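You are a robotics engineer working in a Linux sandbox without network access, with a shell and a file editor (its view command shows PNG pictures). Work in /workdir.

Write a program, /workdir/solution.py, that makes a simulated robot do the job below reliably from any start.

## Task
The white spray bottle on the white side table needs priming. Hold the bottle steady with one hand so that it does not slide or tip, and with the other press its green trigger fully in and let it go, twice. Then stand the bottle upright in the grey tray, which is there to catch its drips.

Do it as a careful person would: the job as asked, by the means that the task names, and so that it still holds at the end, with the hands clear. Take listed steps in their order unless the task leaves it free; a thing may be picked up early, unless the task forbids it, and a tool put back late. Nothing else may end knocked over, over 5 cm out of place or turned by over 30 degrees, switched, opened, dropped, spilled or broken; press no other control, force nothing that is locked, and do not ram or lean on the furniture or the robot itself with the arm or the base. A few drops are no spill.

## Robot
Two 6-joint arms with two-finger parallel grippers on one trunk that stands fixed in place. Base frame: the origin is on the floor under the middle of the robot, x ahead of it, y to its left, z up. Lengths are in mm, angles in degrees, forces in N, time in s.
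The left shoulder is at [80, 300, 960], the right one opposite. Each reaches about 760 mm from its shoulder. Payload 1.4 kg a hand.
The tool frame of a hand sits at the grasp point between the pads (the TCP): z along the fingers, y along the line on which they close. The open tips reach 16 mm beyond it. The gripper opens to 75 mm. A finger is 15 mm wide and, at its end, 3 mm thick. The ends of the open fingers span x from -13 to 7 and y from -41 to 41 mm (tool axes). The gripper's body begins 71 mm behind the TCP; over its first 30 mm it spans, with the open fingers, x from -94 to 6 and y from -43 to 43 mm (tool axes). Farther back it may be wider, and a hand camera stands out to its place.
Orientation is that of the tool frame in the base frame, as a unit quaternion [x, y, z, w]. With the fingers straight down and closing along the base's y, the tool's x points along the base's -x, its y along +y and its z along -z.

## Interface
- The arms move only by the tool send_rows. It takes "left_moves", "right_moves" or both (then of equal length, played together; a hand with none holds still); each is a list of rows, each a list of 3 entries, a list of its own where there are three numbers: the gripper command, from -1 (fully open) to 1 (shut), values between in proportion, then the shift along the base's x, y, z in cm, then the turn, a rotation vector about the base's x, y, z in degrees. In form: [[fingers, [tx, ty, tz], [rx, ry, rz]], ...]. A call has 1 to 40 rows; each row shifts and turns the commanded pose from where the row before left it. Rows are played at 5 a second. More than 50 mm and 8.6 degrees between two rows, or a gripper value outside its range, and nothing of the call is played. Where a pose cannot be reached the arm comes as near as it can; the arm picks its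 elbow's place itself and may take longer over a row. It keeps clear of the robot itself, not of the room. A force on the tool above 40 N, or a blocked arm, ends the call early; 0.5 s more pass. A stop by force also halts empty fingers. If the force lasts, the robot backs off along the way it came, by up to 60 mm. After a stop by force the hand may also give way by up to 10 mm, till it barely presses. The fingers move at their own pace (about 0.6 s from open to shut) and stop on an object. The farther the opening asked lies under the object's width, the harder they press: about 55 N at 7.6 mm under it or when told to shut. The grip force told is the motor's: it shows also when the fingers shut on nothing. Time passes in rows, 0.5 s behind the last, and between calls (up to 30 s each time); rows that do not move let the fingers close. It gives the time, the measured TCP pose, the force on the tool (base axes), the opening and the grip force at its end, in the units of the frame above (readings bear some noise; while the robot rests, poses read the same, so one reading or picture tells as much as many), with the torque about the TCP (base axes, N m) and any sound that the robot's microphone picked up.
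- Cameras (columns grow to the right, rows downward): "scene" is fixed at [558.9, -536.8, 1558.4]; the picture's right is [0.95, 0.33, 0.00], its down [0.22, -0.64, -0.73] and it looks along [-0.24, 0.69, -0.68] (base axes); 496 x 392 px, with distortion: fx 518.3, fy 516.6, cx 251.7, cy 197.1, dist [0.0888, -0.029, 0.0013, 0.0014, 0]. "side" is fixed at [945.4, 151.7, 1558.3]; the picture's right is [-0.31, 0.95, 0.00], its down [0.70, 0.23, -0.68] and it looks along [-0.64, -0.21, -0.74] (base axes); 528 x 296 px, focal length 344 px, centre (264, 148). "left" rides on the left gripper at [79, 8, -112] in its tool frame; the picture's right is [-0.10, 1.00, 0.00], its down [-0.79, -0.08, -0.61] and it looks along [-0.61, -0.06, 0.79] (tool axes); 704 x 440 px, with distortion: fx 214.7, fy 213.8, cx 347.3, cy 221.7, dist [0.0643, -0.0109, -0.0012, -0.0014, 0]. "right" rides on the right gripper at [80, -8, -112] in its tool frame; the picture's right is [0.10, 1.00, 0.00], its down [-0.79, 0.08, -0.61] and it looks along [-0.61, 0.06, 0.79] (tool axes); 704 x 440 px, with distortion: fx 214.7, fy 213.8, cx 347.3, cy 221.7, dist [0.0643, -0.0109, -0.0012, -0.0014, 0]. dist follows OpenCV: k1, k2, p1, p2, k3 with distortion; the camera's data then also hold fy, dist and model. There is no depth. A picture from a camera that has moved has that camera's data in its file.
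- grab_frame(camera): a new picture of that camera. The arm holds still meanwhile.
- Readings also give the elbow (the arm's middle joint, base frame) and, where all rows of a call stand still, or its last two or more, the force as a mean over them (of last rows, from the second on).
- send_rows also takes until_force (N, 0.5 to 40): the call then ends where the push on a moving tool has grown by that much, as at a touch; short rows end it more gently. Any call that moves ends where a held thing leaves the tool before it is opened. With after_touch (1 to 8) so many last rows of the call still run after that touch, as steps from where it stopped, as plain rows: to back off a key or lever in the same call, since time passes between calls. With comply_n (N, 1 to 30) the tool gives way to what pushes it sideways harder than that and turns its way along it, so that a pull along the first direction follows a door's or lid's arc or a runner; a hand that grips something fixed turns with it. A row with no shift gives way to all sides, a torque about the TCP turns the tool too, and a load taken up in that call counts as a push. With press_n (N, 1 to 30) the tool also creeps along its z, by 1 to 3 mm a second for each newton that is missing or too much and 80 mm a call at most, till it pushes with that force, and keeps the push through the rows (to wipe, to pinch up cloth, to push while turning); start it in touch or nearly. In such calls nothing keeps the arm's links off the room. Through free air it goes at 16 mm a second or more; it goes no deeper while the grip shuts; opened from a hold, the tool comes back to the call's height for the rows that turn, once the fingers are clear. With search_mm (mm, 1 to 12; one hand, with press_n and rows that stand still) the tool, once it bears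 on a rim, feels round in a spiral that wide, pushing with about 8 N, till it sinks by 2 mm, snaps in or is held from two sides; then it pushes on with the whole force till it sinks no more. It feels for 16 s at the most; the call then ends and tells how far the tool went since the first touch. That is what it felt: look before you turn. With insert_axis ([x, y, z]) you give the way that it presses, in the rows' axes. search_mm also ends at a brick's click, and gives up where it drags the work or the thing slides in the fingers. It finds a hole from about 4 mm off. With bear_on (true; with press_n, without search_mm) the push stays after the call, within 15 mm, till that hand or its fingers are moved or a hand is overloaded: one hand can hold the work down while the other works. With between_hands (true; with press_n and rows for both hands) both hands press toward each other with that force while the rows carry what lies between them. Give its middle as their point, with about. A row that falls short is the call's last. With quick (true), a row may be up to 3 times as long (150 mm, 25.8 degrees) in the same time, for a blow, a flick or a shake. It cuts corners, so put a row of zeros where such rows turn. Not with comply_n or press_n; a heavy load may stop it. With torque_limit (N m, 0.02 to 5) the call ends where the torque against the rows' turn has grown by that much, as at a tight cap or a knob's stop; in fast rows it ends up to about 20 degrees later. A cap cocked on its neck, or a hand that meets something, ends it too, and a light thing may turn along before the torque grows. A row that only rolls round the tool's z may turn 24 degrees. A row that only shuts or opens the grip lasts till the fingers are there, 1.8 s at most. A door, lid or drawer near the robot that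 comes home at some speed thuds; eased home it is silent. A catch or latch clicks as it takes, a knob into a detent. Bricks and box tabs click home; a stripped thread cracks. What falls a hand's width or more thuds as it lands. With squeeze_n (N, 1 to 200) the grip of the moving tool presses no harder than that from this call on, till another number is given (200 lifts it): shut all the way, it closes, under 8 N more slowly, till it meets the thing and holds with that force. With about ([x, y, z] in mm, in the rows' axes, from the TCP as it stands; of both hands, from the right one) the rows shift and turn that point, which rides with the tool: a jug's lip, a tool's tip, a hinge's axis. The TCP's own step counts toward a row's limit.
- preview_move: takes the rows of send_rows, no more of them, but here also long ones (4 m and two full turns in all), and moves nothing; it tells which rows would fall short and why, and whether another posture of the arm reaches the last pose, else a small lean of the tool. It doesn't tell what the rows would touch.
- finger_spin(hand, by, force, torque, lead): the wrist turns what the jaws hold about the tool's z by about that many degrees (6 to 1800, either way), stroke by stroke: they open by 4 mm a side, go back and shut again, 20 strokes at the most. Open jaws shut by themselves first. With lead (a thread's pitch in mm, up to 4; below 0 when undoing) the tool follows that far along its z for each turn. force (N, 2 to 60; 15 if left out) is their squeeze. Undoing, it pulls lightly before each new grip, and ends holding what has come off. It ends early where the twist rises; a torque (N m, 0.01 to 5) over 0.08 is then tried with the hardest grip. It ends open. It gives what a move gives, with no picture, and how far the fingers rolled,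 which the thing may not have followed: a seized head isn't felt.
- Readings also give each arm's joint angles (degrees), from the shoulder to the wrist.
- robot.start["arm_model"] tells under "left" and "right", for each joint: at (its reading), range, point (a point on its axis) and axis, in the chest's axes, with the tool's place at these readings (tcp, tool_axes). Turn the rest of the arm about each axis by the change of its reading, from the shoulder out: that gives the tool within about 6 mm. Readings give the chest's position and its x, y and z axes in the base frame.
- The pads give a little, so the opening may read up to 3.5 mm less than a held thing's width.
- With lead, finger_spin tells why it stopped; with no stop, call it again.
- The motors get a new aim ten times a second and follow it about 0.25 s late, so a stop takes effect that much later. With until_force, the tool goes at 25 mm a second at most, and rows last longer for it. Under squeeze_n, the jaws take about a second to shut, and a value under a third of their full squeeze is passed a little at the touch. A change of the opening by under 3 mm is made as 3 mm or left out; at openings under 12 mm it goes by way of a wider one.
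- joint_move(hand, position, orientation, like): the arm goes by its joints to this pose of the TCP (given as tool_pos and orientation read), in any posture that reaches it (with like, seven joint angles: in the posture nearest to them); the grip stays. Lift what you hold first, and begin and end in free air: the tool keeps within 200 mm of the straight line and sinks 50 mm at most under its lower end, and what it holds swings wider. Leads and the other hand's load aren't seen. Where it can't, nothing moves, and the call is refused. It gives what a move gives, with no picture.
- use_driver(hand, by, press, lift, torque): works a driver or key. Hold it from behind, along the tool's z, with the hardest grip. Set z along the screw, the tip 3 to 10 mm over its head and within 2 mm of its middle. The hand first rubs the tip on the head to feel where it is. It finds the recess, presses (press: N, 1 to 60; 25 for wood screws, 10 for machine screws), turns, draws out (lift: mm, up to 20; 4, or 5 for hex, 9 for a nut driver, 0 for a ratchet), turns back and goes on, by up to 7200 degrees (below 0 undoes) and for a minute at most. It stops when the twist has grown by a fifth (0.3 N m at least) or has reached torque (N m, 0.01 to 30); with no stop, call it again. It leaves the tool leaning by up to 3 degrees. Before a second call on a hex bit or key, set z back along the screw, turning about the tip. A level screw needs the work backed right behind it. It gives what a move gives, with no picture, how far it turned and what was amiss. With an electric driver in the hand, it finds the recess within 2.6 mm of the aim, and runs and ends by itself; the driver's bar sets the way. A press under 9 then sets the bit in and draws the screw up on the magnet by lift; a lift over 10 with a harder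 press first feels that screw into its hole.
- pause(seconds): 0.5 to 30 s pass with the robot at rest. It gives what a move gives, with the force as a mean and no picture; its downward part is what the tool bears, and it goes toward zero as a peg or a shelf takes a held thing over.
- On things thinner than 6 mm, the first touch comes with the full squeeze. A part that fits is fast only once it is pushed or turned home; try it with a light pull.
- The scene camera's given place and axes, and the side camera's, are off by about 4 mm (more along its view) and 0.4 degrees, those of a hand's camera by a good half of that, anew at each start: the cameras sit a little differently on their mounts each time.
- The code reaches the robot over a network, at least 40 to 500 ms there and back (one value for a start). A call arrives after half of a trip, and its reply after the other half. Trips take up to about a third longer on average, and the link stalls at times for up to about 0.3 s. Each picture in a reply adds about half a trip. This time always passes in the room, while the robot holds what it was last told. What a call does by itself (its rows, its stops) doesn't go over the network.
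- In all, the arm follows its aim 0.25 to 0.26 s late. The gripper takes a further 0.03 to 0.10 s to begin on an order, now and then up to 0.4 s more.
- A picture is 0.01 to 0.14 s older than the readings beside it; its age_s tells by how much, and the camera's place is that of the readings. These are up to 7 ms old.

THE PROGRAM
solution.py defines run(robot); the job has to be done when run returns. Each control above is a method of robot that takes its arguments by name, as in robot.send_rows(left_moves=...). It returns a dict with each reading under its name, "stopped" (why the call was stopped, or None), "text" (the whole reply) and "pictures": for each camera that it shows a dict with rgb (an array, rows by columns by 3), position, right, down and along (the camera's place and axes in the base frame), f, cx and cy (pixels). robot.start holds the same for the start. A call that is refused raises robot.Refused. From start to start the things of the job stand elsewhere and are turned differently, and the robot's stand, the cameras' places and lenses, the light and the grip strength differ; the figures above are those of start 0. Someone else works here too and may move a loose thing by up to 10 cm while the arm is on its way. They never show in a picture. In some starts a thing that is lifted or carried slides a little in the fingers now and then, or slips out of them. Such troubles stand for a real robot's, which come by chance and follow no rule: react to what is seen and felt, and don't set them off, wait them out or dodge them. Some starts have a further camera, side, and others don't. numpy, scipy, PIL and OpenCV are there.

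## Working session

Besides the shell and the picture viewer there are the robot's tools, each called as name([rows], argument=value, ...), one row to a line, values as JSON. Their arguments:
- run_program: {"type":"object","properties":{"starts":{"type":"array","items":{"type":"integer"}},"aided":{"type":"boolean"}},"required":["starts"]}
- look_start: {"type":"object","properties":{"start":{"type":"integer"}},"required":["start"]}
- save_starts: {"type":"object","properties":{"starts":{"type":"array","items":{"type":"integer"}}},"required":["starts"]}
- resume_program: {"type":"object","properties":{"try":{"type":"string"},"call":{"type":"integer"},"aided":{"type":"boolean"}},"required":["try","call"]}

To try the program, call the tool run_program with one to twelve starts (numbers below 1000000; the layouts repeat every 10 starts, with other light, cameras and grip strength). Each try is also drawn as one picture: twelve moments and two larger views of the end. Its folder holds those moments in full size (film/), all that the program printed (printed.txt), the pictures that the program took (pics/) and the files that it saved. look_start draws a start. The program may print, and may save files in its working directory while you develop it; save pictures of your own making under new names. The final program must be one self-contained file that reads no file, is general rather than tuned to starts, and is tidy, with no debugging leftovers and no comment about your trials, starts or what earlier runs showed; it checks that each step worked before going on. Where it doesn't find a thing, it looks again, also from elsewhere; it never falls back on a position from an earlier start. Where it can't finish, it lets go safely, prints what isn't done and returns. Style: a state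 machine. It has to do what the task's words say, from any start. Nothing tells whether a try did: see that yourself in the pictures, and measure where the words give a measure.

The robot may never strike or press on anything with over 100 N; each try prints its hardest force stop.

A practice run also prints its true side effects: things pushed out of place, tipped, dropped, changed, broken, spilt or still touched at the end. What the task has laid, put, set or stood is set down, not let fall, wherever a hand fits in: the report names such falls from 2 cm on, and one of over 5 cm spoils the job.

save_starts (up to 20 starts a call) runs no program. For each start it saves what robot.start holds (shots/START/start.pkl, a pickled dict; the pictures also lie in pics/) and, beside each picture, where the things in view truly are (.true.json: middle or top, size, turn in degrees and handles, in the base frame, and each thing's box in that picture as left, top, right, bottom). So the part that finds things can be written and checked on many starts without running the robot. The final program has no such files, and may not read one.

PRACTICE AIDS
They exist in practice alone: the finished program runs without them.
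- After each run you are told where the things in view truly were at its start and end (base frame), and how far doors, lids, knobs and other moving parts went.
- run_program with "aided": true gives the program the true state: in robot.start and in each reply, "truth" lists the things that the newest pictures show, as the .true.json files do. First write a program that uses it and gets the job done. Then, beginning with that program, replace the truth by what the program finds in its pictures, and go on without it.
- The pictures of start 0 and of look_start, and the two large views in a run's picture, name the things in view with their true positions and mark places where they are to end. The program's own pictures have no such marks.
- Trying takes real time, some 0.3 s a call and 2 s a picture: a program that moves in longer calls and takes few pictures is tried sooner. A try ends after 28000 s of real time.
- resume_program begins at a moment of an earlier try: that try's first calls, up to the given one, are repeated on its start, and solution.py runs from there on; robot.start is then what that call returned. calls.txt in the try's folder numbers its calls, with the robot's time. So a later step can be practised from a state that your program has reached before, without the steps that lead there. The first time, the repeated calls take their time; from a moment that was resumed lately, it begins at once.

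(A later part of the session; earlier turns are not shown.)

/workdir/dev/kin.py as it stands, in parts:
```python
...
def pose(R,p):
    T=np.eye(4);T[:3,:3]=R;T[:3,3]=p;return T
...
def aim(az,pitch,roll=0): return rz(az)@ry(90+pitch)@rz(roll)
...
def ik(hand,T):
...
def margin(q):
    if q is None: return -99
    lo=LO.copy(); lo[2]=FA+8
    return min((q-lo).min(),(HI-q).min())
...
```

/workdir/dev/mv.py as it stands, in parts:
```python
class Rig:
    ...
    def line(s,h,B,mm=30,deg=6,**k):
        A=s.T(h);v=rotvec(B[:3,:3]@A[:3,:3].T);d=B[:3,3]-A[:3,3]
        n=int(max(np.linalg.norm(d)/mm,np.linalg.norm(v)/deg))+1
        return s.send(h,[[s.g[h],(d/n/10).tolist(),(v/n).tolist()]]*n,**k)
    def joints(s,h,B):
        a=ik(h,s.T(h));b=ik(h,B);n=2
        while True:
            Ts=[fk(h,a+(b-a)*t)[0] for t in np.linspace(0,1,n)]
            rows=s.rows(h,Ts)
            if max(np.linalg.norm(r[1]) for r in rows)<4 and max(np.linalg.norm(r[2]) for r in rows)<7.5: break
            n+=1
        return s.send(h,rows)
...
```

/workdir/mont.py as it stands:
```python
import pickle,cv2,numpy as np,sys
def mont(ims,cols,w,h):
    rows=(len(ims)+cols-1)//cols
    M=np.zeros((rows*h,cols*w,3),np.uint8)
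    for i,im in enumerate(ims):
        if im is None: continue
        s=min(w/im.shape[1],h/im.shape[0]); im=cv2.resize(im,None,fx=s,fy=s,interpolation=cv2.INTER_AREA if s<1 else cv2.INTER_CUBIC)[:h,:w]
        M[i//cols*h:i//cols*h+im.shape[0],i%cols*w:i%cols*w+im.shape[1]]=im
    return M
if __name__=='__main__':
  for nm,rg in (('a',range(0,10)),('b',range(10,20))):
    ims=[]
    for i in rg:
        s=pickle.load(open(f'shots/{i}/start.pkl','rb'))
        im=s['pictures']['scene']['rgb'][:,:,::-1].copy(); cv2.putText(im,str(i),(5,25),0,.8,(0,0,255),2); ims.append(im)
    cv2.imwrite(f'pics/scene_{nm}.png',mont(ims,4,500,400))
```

View /workdir/pics/a.png

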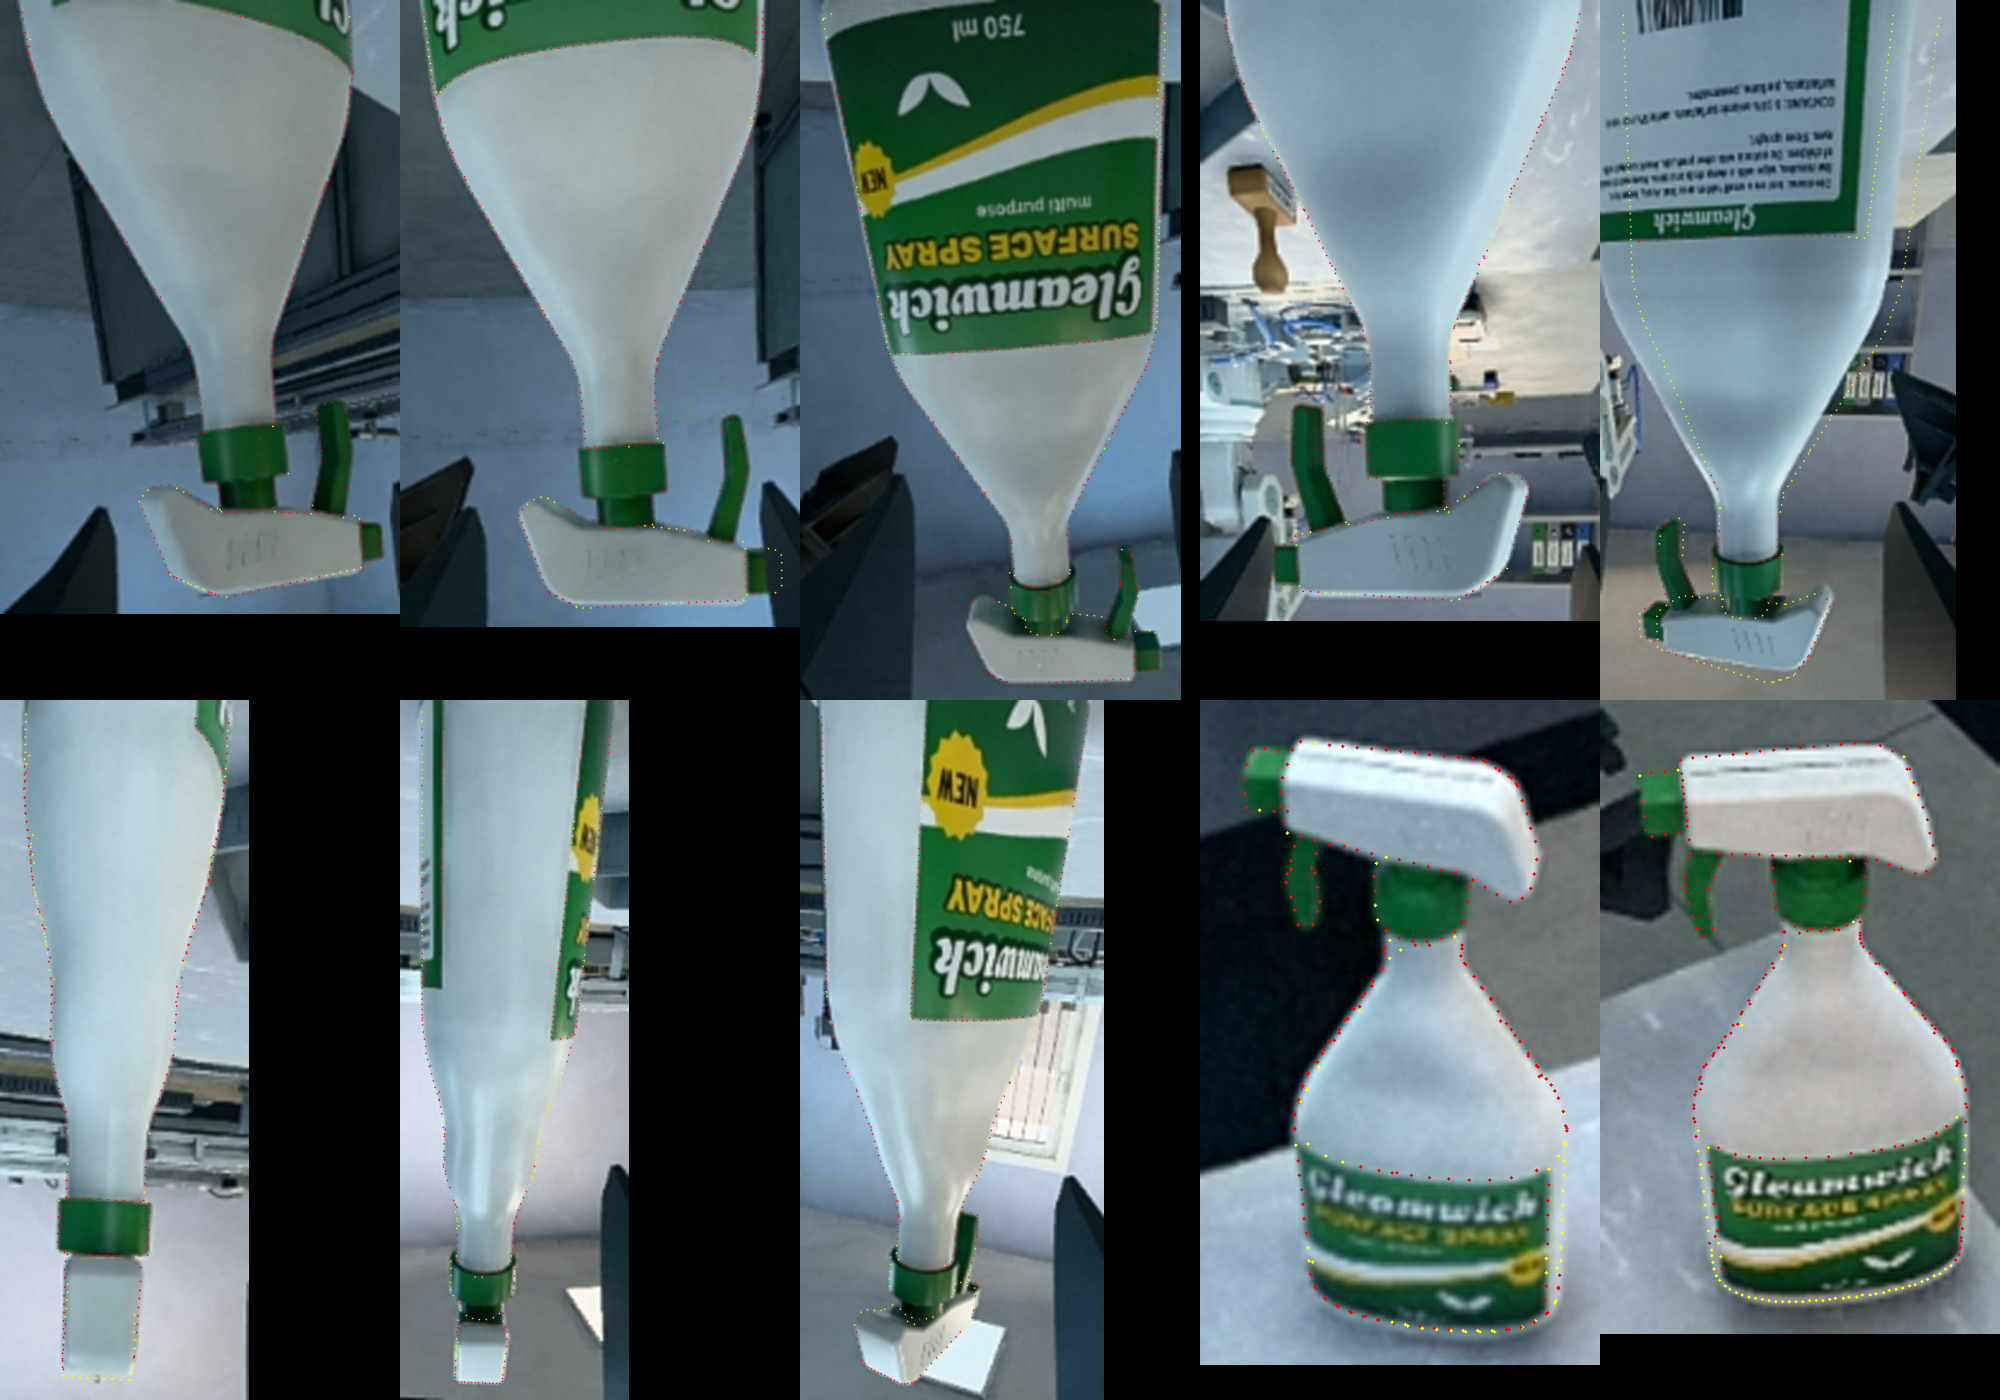

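```bash
cd /workdir; cat > dev/e3.py <<'E'
import pickle
def run(robot):
    g=Rig(robot);log=[]
    b=[t for t in robot.start['truth'] if t['name']=='spray bottle'][0]
    c=np.array(b['centre']);psi=b['yaw']+180
    def snap(cam,tag):
        r=robot.grab_frame(camera=cam);log.append(dict(tag=tag,cam=cam,pic=r['pictures'][cam],truth=robot.start['truth'],r={k:v for k,v in g.r.items() if k not in('pictures','text')}))
    S={'left':pose(aim(-40,42),[340,230,1160]),'right':pose(aim(50,42),[300,-290,1160])}
    for h in('left','right'):
        g.line(h,pose(aim(0,42),[380,300 if h=='left' else -320,1150]));g.joints(h,S[h])
    for cam in robot.start['pictures']: snap(cam,'survey')
    for h in('left','right'):
        opts=[]
        for al in(0,90,180,270):
            R=aim(psi+al,5);Ts=[pose(R,np.array([c[0],c[1],1020])-R[:,2]*d) for d in(125,80)]
            opts.append((min(margin(ik(h,T)) for T in Ts),al,Ts))
        m,al,Ts=max(opts,key=lambda o:o[0]);print(h,m,al)
        if m<2: continue
        g.joints(h,Ts[0])
        for T in Ts: g.line(h,T);snap(h,f'al{al}')
        g.line(h,Ts[0]);g.joints(h,S[h])
    pickle.dump(log,open('log.pkl','wb'))
E
cat dev/kin.py dev/mv.py dev/e3.py > solution.py
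cat > dev/t1.py <<'E'
exec(open('dev/kin.py').read())
print(ik('left',pose(aim(-40,42),[340,230,1160])),ik('right',pose(aim(50,42),[300,-290,1160])))
import pickle,json
for i in range(10):
  b=[t for t in json.load(open(f'shots/{i}/pics/000_scene.true.json'))['things'] if t['name']=='spray bottle'][0];c=b['centre'];psi=b['yaw']+180
  print(i,[(h,[int(min(margin(ik(h,pose(aim(psi+al,5),np.array([c[0],c[1],1020])-aim(psi+al,5)[:,2]*d))) for d in(125,0))) for al in(0,90,180,270)]) for h in('left','right')])
E
python3 dev/t1.py
```

```text
[ -2.61 -14.87  83.74  69.71  26.82  27.08] [-19.09 -12.34  78.23  92.49 -43.96 -60.27]
0 [('left', [-99, -99, -99, 33]), ('right', [12, -99, -99, -99])]
1 [('left', [25, -99, -99, 4]), ('right', [-3, -22, -99, -99])]
2 [('left', [11, -99, -99, 25]), ('right', [27, -99, -99, -99])]
3 [('left', [-99, 24, -99, -99]), ('right', [-99, -99, 30, -99])]
4 [('left', [36, -99, -99, -99]), ('right', [-36, 12, -99, -99])]
5 [('left', [-99, 32, -99, -99]), ('right', [-99, -55, 23, -99])]
6 [('left', [-99, 27, -99, -99]), ('right', [-99, -99, 13, -99])]
7 [('left', [17, -99, -99, 5]), ('right', [-36, -26, -99, -99])]
8 [('left', [31, -99, -99, -99]), ('right', [-30, 15, -99, -99])]
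9 [('left', [-99, 20, 5, -99]), ('right', [-99, -99, 27, -99])]
```

```bash
cd /workdir; sed -i 's/aim(50,42),\[300,-290,1160\]/aim(35,36),[330,-290,1150]/' dev/e3.py; cat dev/kin.py dev/mv.py dev/e3.py > solution.py
```

```text
(no output)
```

run_program(starts=[0,1,3,4,6,7,15,18,19], aided=true)

```text
start 0: the program ran to its end; ended at 29 s after 22 calls; force stops 0; side effects: none; picture: runs/004_start0/film.png
truly, at the start (base frame, mm): spray bottle middle [418.0, -116.0, 955.0], turned -151.0 degrees; spray bottle trigger middle [450.0, -98.0, 1045.0], turned to -0.0 degrees (shut 0.0, open 20.0); housing tray top [575.0, 103.0, 823.0], turned -50.0 degrees; rubber stamp middle [621.0, 240.0, 859.0], turned -90.0 degrees; housing tray middle [575.0, 103.0, 834.0], turned -50.0 degrees; workpiece pallet middle [582.0, 590.0, 823.0], turned -90.0 degrees
truly, at the end (base frame, mm): spray bottle middle [418.0, -116.0, 955.0], turned -151.0 degrees; spray bottle trigger middle [450.0, -98.0, 1045.0], turned to -0.0 degrees (shut 0.0, open 20.0); housing tray top [575.0, 103.0, 823.0], turned -50.0 degrees; rubber stamp middle [621.0, 240.0, 859.0], turned -90.0 degrees; housing tray middle [575.0, 103.0, 834.0], turned -50.0 degrees
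truly, parts that move: spray bottle trigger turns from 0 (shut) to 20 (open) degrees: -0 at the start, -0 to -0 on the way, -0 at the end
left 33.24295260616398 270
right 12.056265338343508 0

start 1: the program ran to its end; ended at 21 s after 15 calls; force stops 0; side effects: none; picture: runs/004_start1/film.png
truly, at the start (base frame, mm): spray bottle middle [396.0, -133.0, 955.0], turned 163.0 degrees; spray bottle trigger middle [432.0, -143.0, 1045.0], turned to -0.0 degrees (shut 0.0, open 20.0); housing tray top [436.0, 220.0, 823.0], turned -90.0 degrees; housing tray middle [436.0, 220.0, 834.0], turned -90.0 degrees; rubber stamp middle [586.0, 240.0, 859.0], turned -90.0 degrees; workpiece pallet middle [532.0, 590.0, 823.0], turned -90.0 degrees
truly, at the end (base frame, mm): spray bottle middle [396.0, -133.0, 955.0], turned 163.0 degrees; spray bottle trigger middle [432.0, -143.0, 1045.0], turned to -0.0 degrees (shut 0.0, open 20.0); housing tray top [436.0, 220.0, 823.0], turned -90.0 degrees; housing tray middle [436.0, 220.0, 834.0], turned -90.0 degrees; rubber stamp middle [586.0, 240.0, 859.0], turned -90.0 degrees
truly, parts that move: spray bottle trigger turns from 0 (shut) to 20 (open) degrees: -0 at the start, -0 to -0 on the way, -0 at the end
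left 25.513643628328957 0
right -3.7888443244652166 0

start 3: the program ran to its end; ended at 28 s after 22 calls; force stops 0; side effects: none; picture: runs/004_start3/film.png
truly, at the start (base frame, mm): spray bottle middle [478.0, 0.0, 955.0], turned 54.0 degrees; spray bottle trigger middle [456.0, -30.0, 1045.0], turned to -0.0 degrees (shut 0.0, open 20.0); housing tray top [711.0, 109.0, 823.0], turned -31.0 degrees; rubber stamp middle [718.0, 337.0, 859.0], turned -90.0 degrees; housing tray middle [711.0, 109.0, 834.0], turned -31.0 degrees; workpiece pallet middle [632.0, 640.0, 823.0], turned -90.0 degrees
truly, at the end (base frame, mm): spray bottle middle [478.0, 0.0, 955.0], turned 54.0 degrees; spray bottle trigger middle [456.0, -30.0, 1045.0], turned to -0.0 degrees (shut 0.0, open 20.0); housing tray top [711.0, 109.0, 823.0], turned -31.0 degrees
truly, parts that move: spray bottle trigger turns from 0 (shut) to 20 (open) degrees: -0 at the start, -0 to -0 on the way, -0 at the end
left 24.595007789608758 90
right 30.40082903021758 180

start 4: the program ran to its end; ended at 24 s after 22 calls; force stops 0; side effects: none; picture: runs/004_start4/film.png
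truly, at the start (base frame, mm): spray bottle middle [418.0, -95.0, 955.0], turned 154.0 degrees; spray bottle trigger middle [451.0, -111.0, 1045.0], turned to -0.0 degrees (shut 0.0, open 20.0); housing tray top [585.0, 37.0, 823.0], turned 108.0 degrees; rubber stamp middle [592.0, 190.0, 859.0], turned -90.0 degrees; workpiece pallet middle [582.0, 540.0, 823.0], turned -90.0 degrees; housing tray middle [585.0, 37.0, 834.0], turned 108.0 degrees
truly, at the end (base frame, mm): spray bottle middle [418.0, -95.0, 955.0], turned 154.0 degrees; spray bottle trigger middle [451.0, -111.0, 1045.0], turned to -0.0 degrees (shut 0.0, open 20.0); housing tray top [585.0, 37.0, 823.0], turned 108.0 degrees; rubber stamp middle [592.0, 190.0, 859.0], turned -90.0 degrees; housing tray middle [585.0, 37.0, 834.0], turned 108.0 degrees
truly, parts that move: spray bottle trigger turns from 0 (shut) to 20 (open) degrees: -0 at the start, -0 to -0 on the way, -0 at the end
left 36.156042688219685 0
right 12.195906948850407 90

start 6: the program ran to its end; ended at 28 s after 22 calls; force stops 0; side effects: none; picture: runs/004_start6/film.png
truly, at the start (base frame, mm): spray bottle middle [419.0, -94.0, 955.0], turned 41.0 degrees; spray bottle trigger middle [392.0, -118.0, 1045.0], turned to -0.0 degrees (shut 0.0, open 20.0); housing tray top [671.0, 127.0, 823.0], turned 92.0 degrees; rubber stamp middle [714.0, 240.0, 859.0], turned -90.0 degrees; housing tray middle [671.0, 127.0, 834.0], turned 92.0 degrees; workpiece pallet middle [582.0, 590.0, 823.0], turned -90.0 degrees
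truly, at the end (base frame, mm): spray bottle middle [419.0, -94.0, 955.0], turned 41.0 degrees; spray bottle trigger middle [392.0, -118.0, 1045.0], turned to -0.0 degrees (shut 0.0, open 20.0); housing tray top [671.0, 127.0, 823.0], turned 92.0 degrees
truly, parts that move: spray bottle trigger turns from 0 (shut) to 20 (open) degrees: -0 at the start, -0 to -0 on the way, -0 at the end
left 27.863991426853715 90
right 13.984781398929954 180

start 7: the program ran to its end; ended at 19 s after 15 calls; force stops 0; side effects: none; picture: runs/004_start7/film.png
truly, at the start (base frame, mm): spray bottle middle [358.0, -114.0, 955.0], turned 165.0 degrees; spray bottle trigger middle [394.0, -123.0, 1045.0], turned to -0.0 degrees (shut 0.0, open 20.0); housing tray top [440.0, 47.0, 823.0], turned 154.0 degrees; rubber stamp middle [583.0, 190.0, 859.0], turned -90.0 degrees; housing tray middle [440.0, 47.0, 834.0], turned 154.0 degrees; workpiece pallet middle [532.0, 540.0, 823.0], turned -90.0 degrees; cylinder housing middle [698.0, 606.0, 825.0], turned -90.0 degrees
truly, at the end (base frame, mm): spray bottle middle [365.0, -98.0, 956.0], turned 153.0 degrees; spray bottle trigger middle [402.0, -109.0, 1046.0], turned to -0.0 degrees (shut 0.0, open 20.0); housing tray top [440.0, 47.0, 823.0], turned 154.0 degrees; housing tray middle [440.0, 47.0, 834.0], turned 154.0 degrees; rubber stamp middle [583.0, 190.0, 859.0], turned -90.0 degrees
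truly, parts that move: spray bottle trigger turns from 0 (shut) to 20 (open) degrees: -0 at the start, -0 to -0 on the way, -0 at the end
left 17.24007709995405 0
right -26.754831887394573 90

start 15: the program ran to its end; ended at 32 s after 22 calls; force stops 0; side effects: none; picture: runs/004_start15/film.png
truly, at the start (base frame, mm): spray bottle middle [444.0, -97.0, 955.0], turned 53.0 degrees; spray bottle trigger middle [422.0, -126.0, 1045.0], turned to -0.0 degrees (shut 0.0, open 20.0); housing tray top [601.0, -83.0, 823.0], turned 42.0 degrees; housing tray middle [601.0, -83.0, 834.0], turned 42.0 degrees; rubber stamp middle [668.0, 152.0, 859.0], turned -90.0 degrees; workpiece pallet middle [582.0, 590.0, 823.0], turned -90.0 degrees
truly, at the end (base frame, mm): spray bottle middle [444.0, -97.0, 955.0], turned 53.0 degrees; spray bottle trigger middle [422.0, -126.0, 1045.0], turned to -0.0 degrees (shut 0.0, open 20.0); housing tray top [601.0, -83.0, 823.0], turned 42.0 degrees; rubber stamp middle [668.0, 152.0, 859.0], turned -90.0 degrees
truly, parts that move: spray bottle trigger turns from 0 (shut) to 20 (open) degrees: -0 at the start, -0 to -0 on the way, -0 at the end
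left 32.89450829598658 90
right 23.418451266280584 180

start 18: the program ran to its end; ended at 27 s after 22 calls; force stops 0; side effects: none; picture: runs/004_start18/film.png
truly, at the start (base frame, mm): spray bottle middle [415.0, -46.0, 955.0], turned 160.0 degrees; spray bottle trigger middle [450.0, -58.0, 1045.0], turned to -0.0 degrees (shut 0.0, open 20.0); housing tray top [627.0, -29.0, 823.0], turned 59.0 degrees; rubber stamp middle [618.0, 145.0, 859.0], turned -90.0 degrees; workpiece pallet middle [532.0, 590.0, 823.0], turned -90.0 degrees; housing tray middle [627.0, -29.0, 834.0], turned 59.0 degrees
truly, at the end (base frame, mm): spray bottle middle [415.0, -46.0, 955.0], turned 160.0 degrees; spray bottle trigger middle [450.0, -58.0, 1045.0], turned to -0.0 degrees (shut 0.0, open 20.0); housing tray top [627.0, -29.0, 823.0], turned 59.0 degrees; rubber stamp middle [618.0, 145.0, 859.0], turned -90.0 degrees
truly, parts that move: spray bottle trigger turns from 0 (shut) to 20 (open) degrees: -0 at the start, -0 to -0 on the way, -0 at the end
left 31.436141167856533 0
right 15.355639929669394 90

start 19: the program ran to its end; ended at 30 s after 22 calls; force stops 0; side effects: none; picture: runs/004_start19/film.png
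truly, at the start (base frame, mm): spray bottle middle [476.0, -34.0, 955.0], turned 13.0 degrees; spray bottle trigger middle [440.0, -42.0, 1045.0], turned to -0.0 degrees (shut 0.0, open 20.0); housing tray top [702.0, -47.0, 823.0], turned 49.0 degrees; workpiece pallet middle [582.0, 540.0, 823.0], turned -90.0 degrees; rubber stamp middle [719.0, 190.0, 859.0], turned -90.0 degrees; housing tray middle [702.0, -47.0, 834.0], turned 49.0 degrees
truly, at the end (base frame, mm): spray bottle middle [476.0, -34.0, 955.0], turned 13.0 degrees; spray bottle trigger middle [440.0, -42.0, 1045.0], turned to -0.0 degrees (shut 0.0, open 20.0); housing tray top [702.0, -47.0, 823.0], turned 49.0 degrees
truly, parts that move: spray bottle trigger turns from 0 (shut) to 20 (open) degrees: -0 at the start, -0 to -0 on the way, -0 at the end
left 20.424683410985708 90
right 27.720204909361513 180
```

```bash
cd /workdir; cat > dev/v1.py <<'E'
import sys,glob; sys.path.insert(0,'.')
from mont import *
ims=[]
for s in(0,1,7,15,19):
  log=pickle.load(open(f'runs/004_start{s}/log.pkl','rb'))
  log=[l for l in log if l['cam'] in('left','right')]
  for l in [log[0],log[1],log[3],log[-1]]:
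    im=l['pic']['rgb'][::-1,::-1,::-1].copy();cv2.putText(im,f"{s} {l['cam']} {l['tag']}",(5,25),0,.9,(0,0,255),2);ims.append(im)
cv2.imwrite('pics/a.png',mont(ims,4,480,300))
f=sorted(glob.glob('runs/004_start7/film/*'));print(f)
cv2.imwrite('pics/b.png',mont([cv2.imread(x) for x in f[-4:]],4,400,320))
E
python3 dev/v1.py; tail -4 runs/004_start7/calls.txt
```

```text
['runs/004_start7/film/00_0s.png', 'runs/004_start7/film/01_0s.png', 'runs/004_start7/film/02_7s.png', 'runs/004_start7/film/03_7s.png', 'runs/004_start7/film/04_7s.png', 'runs/004_start7/film/05_9s.png', 'runs/004_start7/film/06_9s.png', 'runs/004_start7/film/07_15s.png', 'runs/004_start7/film/08_15s.png', 'runs/004_start7/film/09_15s.png', 'runs/004_start7/film/10_19s.png', 'runs/004_start7/film/11_19s.png']
12 14.8 s send_rows
13 14.9 s grab_frame
14 16.0 s send_rows
15 19.4 s send_rows
```

View /workdir/pics/a.png

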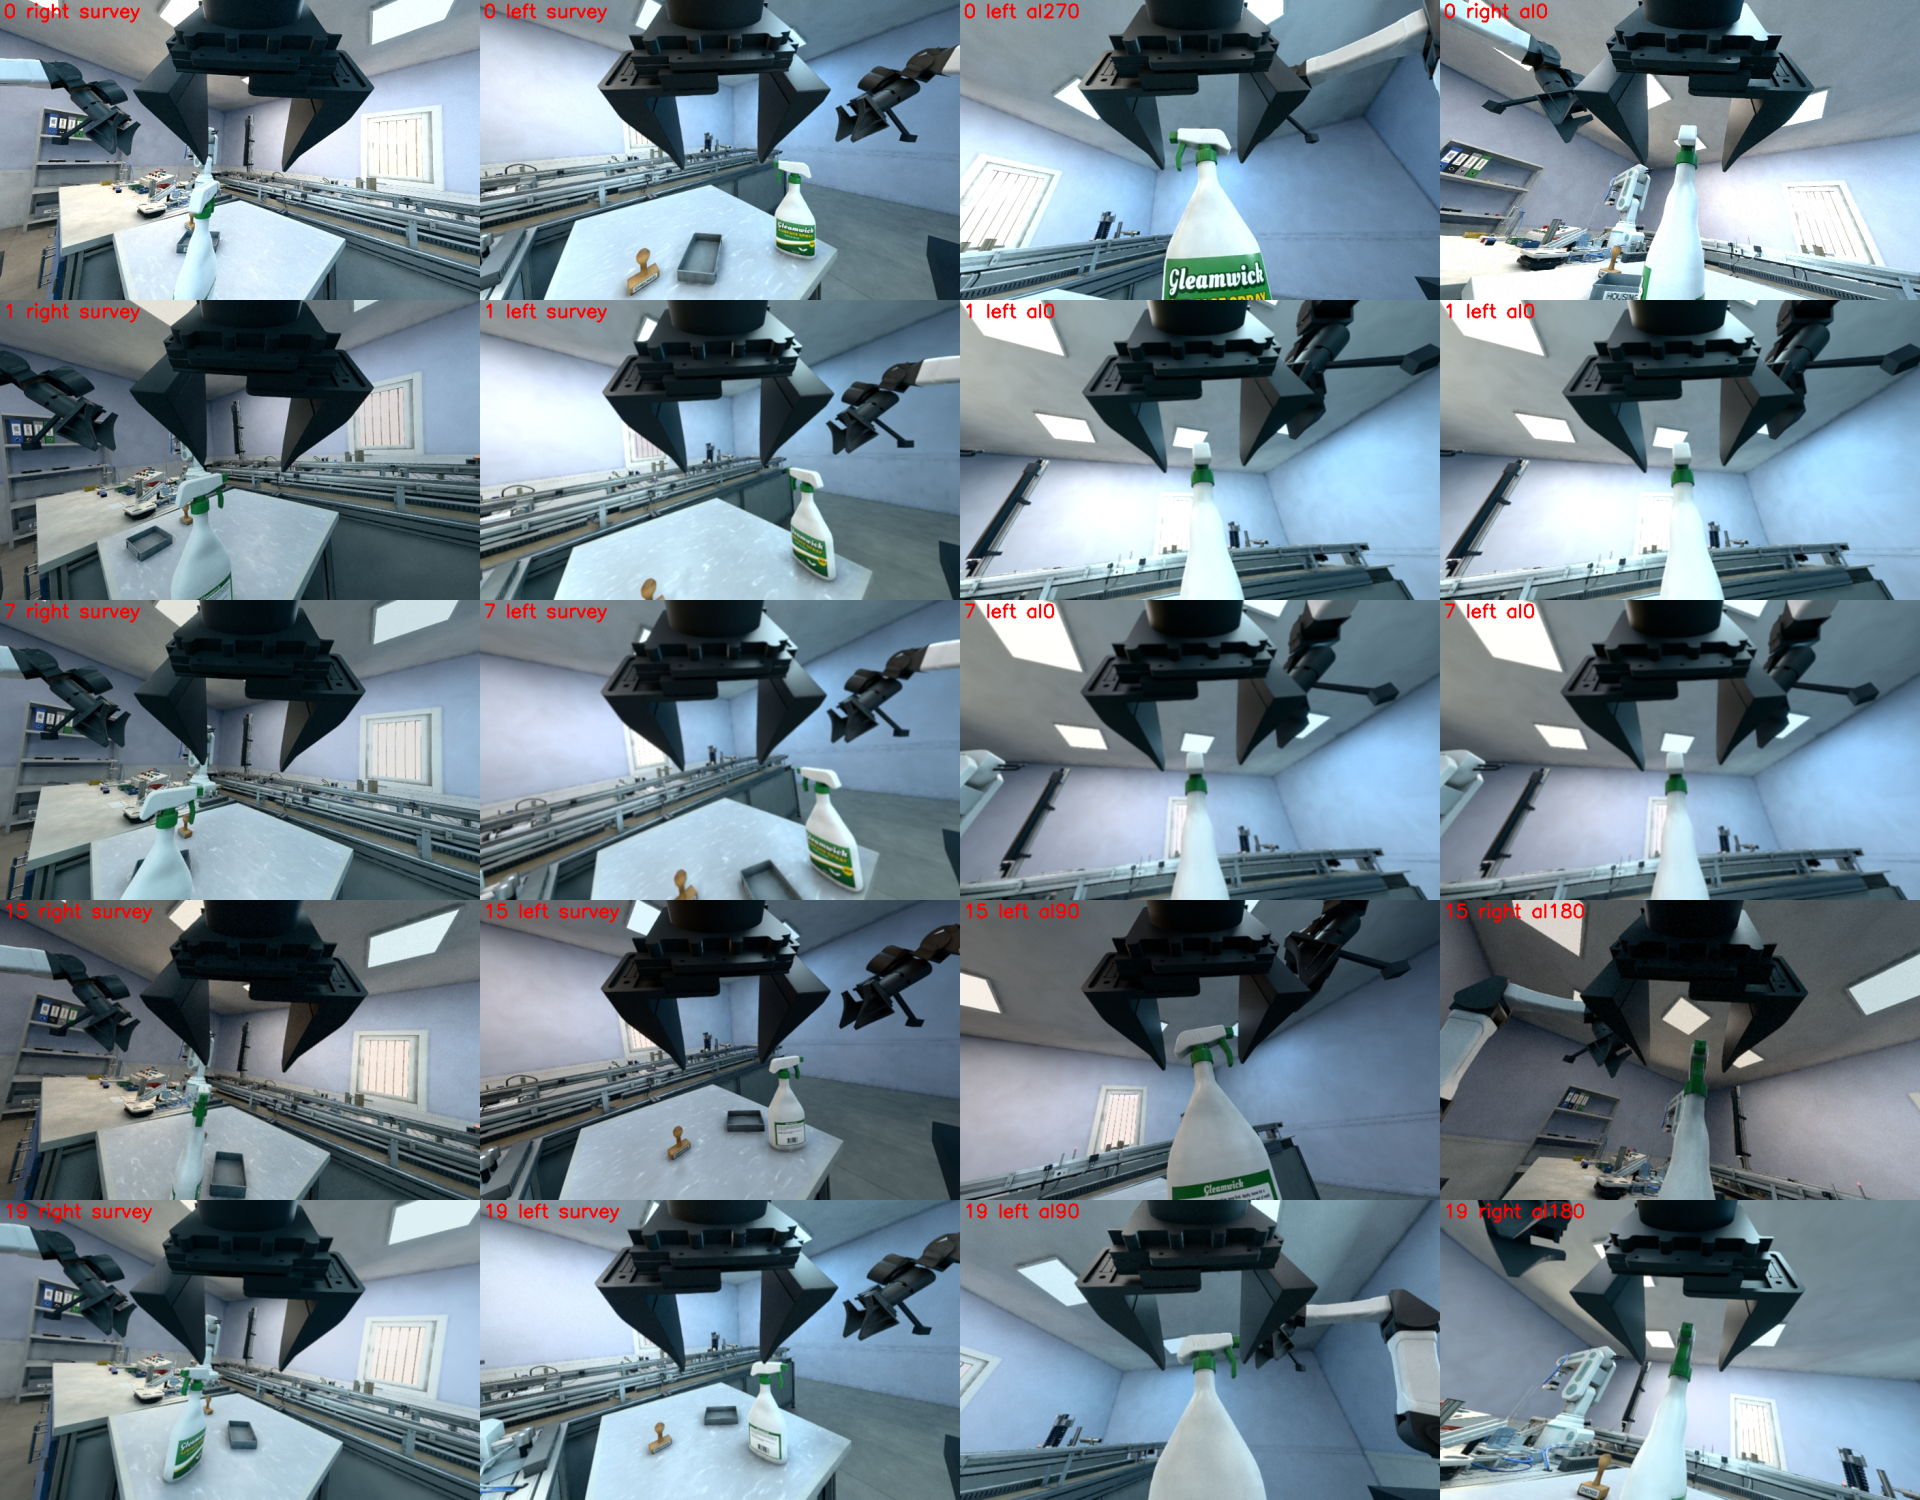

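View /workdir/pics/b.png

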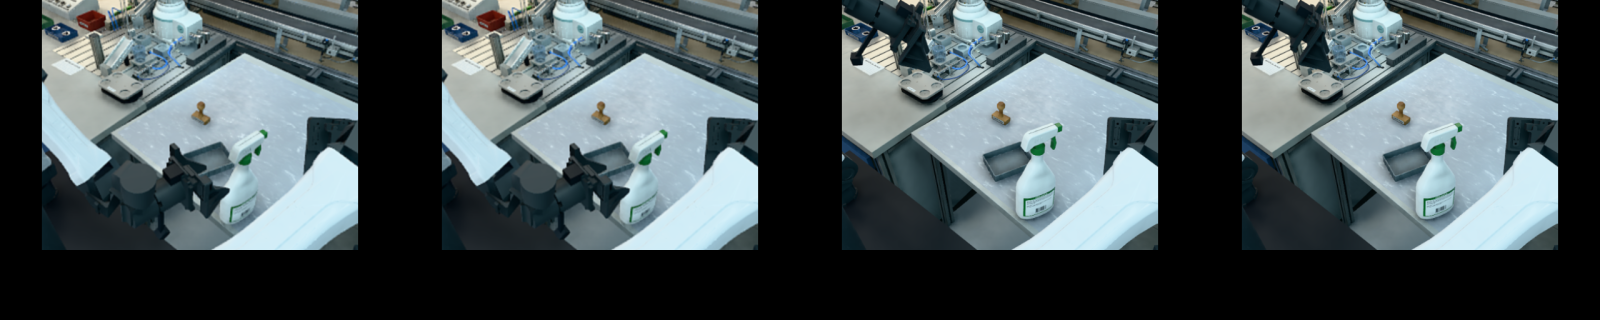

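```bash
cd /workdir; cat > dev/v5.py <<'E'
import sys,glob; sys.path.insert(0,'.')
from mont import *
pics=[]
l=pickle.load(open('runs/003_start2/log.pkl','rb'));pics+=[l[11]['pic']['rgb'],l[14]['pic']['rgb']]
l=pickle.load(open('runs/004_start15/log.pkl','rb'));pics+=[l[-1]['pic']['rgb']]
l=pickle.load(open('runs/004_start1/log.pkl','rb'));pics+=[l[1]['pic']['rgb']]
pics+=[pickle.load(open('shots/17/start.pkl','rb'))['pictures']['side']['rgb']]
ims=[]
for p in pics:
    I=cv2.GaussianBlur(p.astype(np.float32),(0,0),.6)
    g1=(I[...,1]-np.maximum(I[...,0],I[...,2]))/(I.sum(-1)+30)
    L=np.log(I+12);u=L[...,1]-.35*L[...,0]-.65*L[...,2];v=L[...,1]-L[...,0]
    print(np.median(u),np.median(v),np.median(g1))
    g2=np.minimum(u-np.median(u),v-np.median(v))
    f=lambda g:cv2.applyColorMap(np.clip(g*255,0,255).astype(np.uint8),cv2.COLORMAP_INFERNO)
    ims+=[p[:,:,::-1],f(g1/.2),f(g2/.5)]
ims=[i[20:340,200:520] if i.shape[0]==440 else i[0:296,100:396] for i in ims]
cv2.imwrite('pics/a.png',mont([ims[3*i+j] for j in range(3) for i in range(5)],5,320,320))
E
python3 dev/v5.py
```

```text
0.010359645 0.080691576 -0.01960149
0.0159446 0.08436179 -0.016995955
0.0053118467 0.059177637 -0.014780963
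0.023116589 0.1419754 -0.024743475
0.00762105 0.13627124 -0.02273055
```

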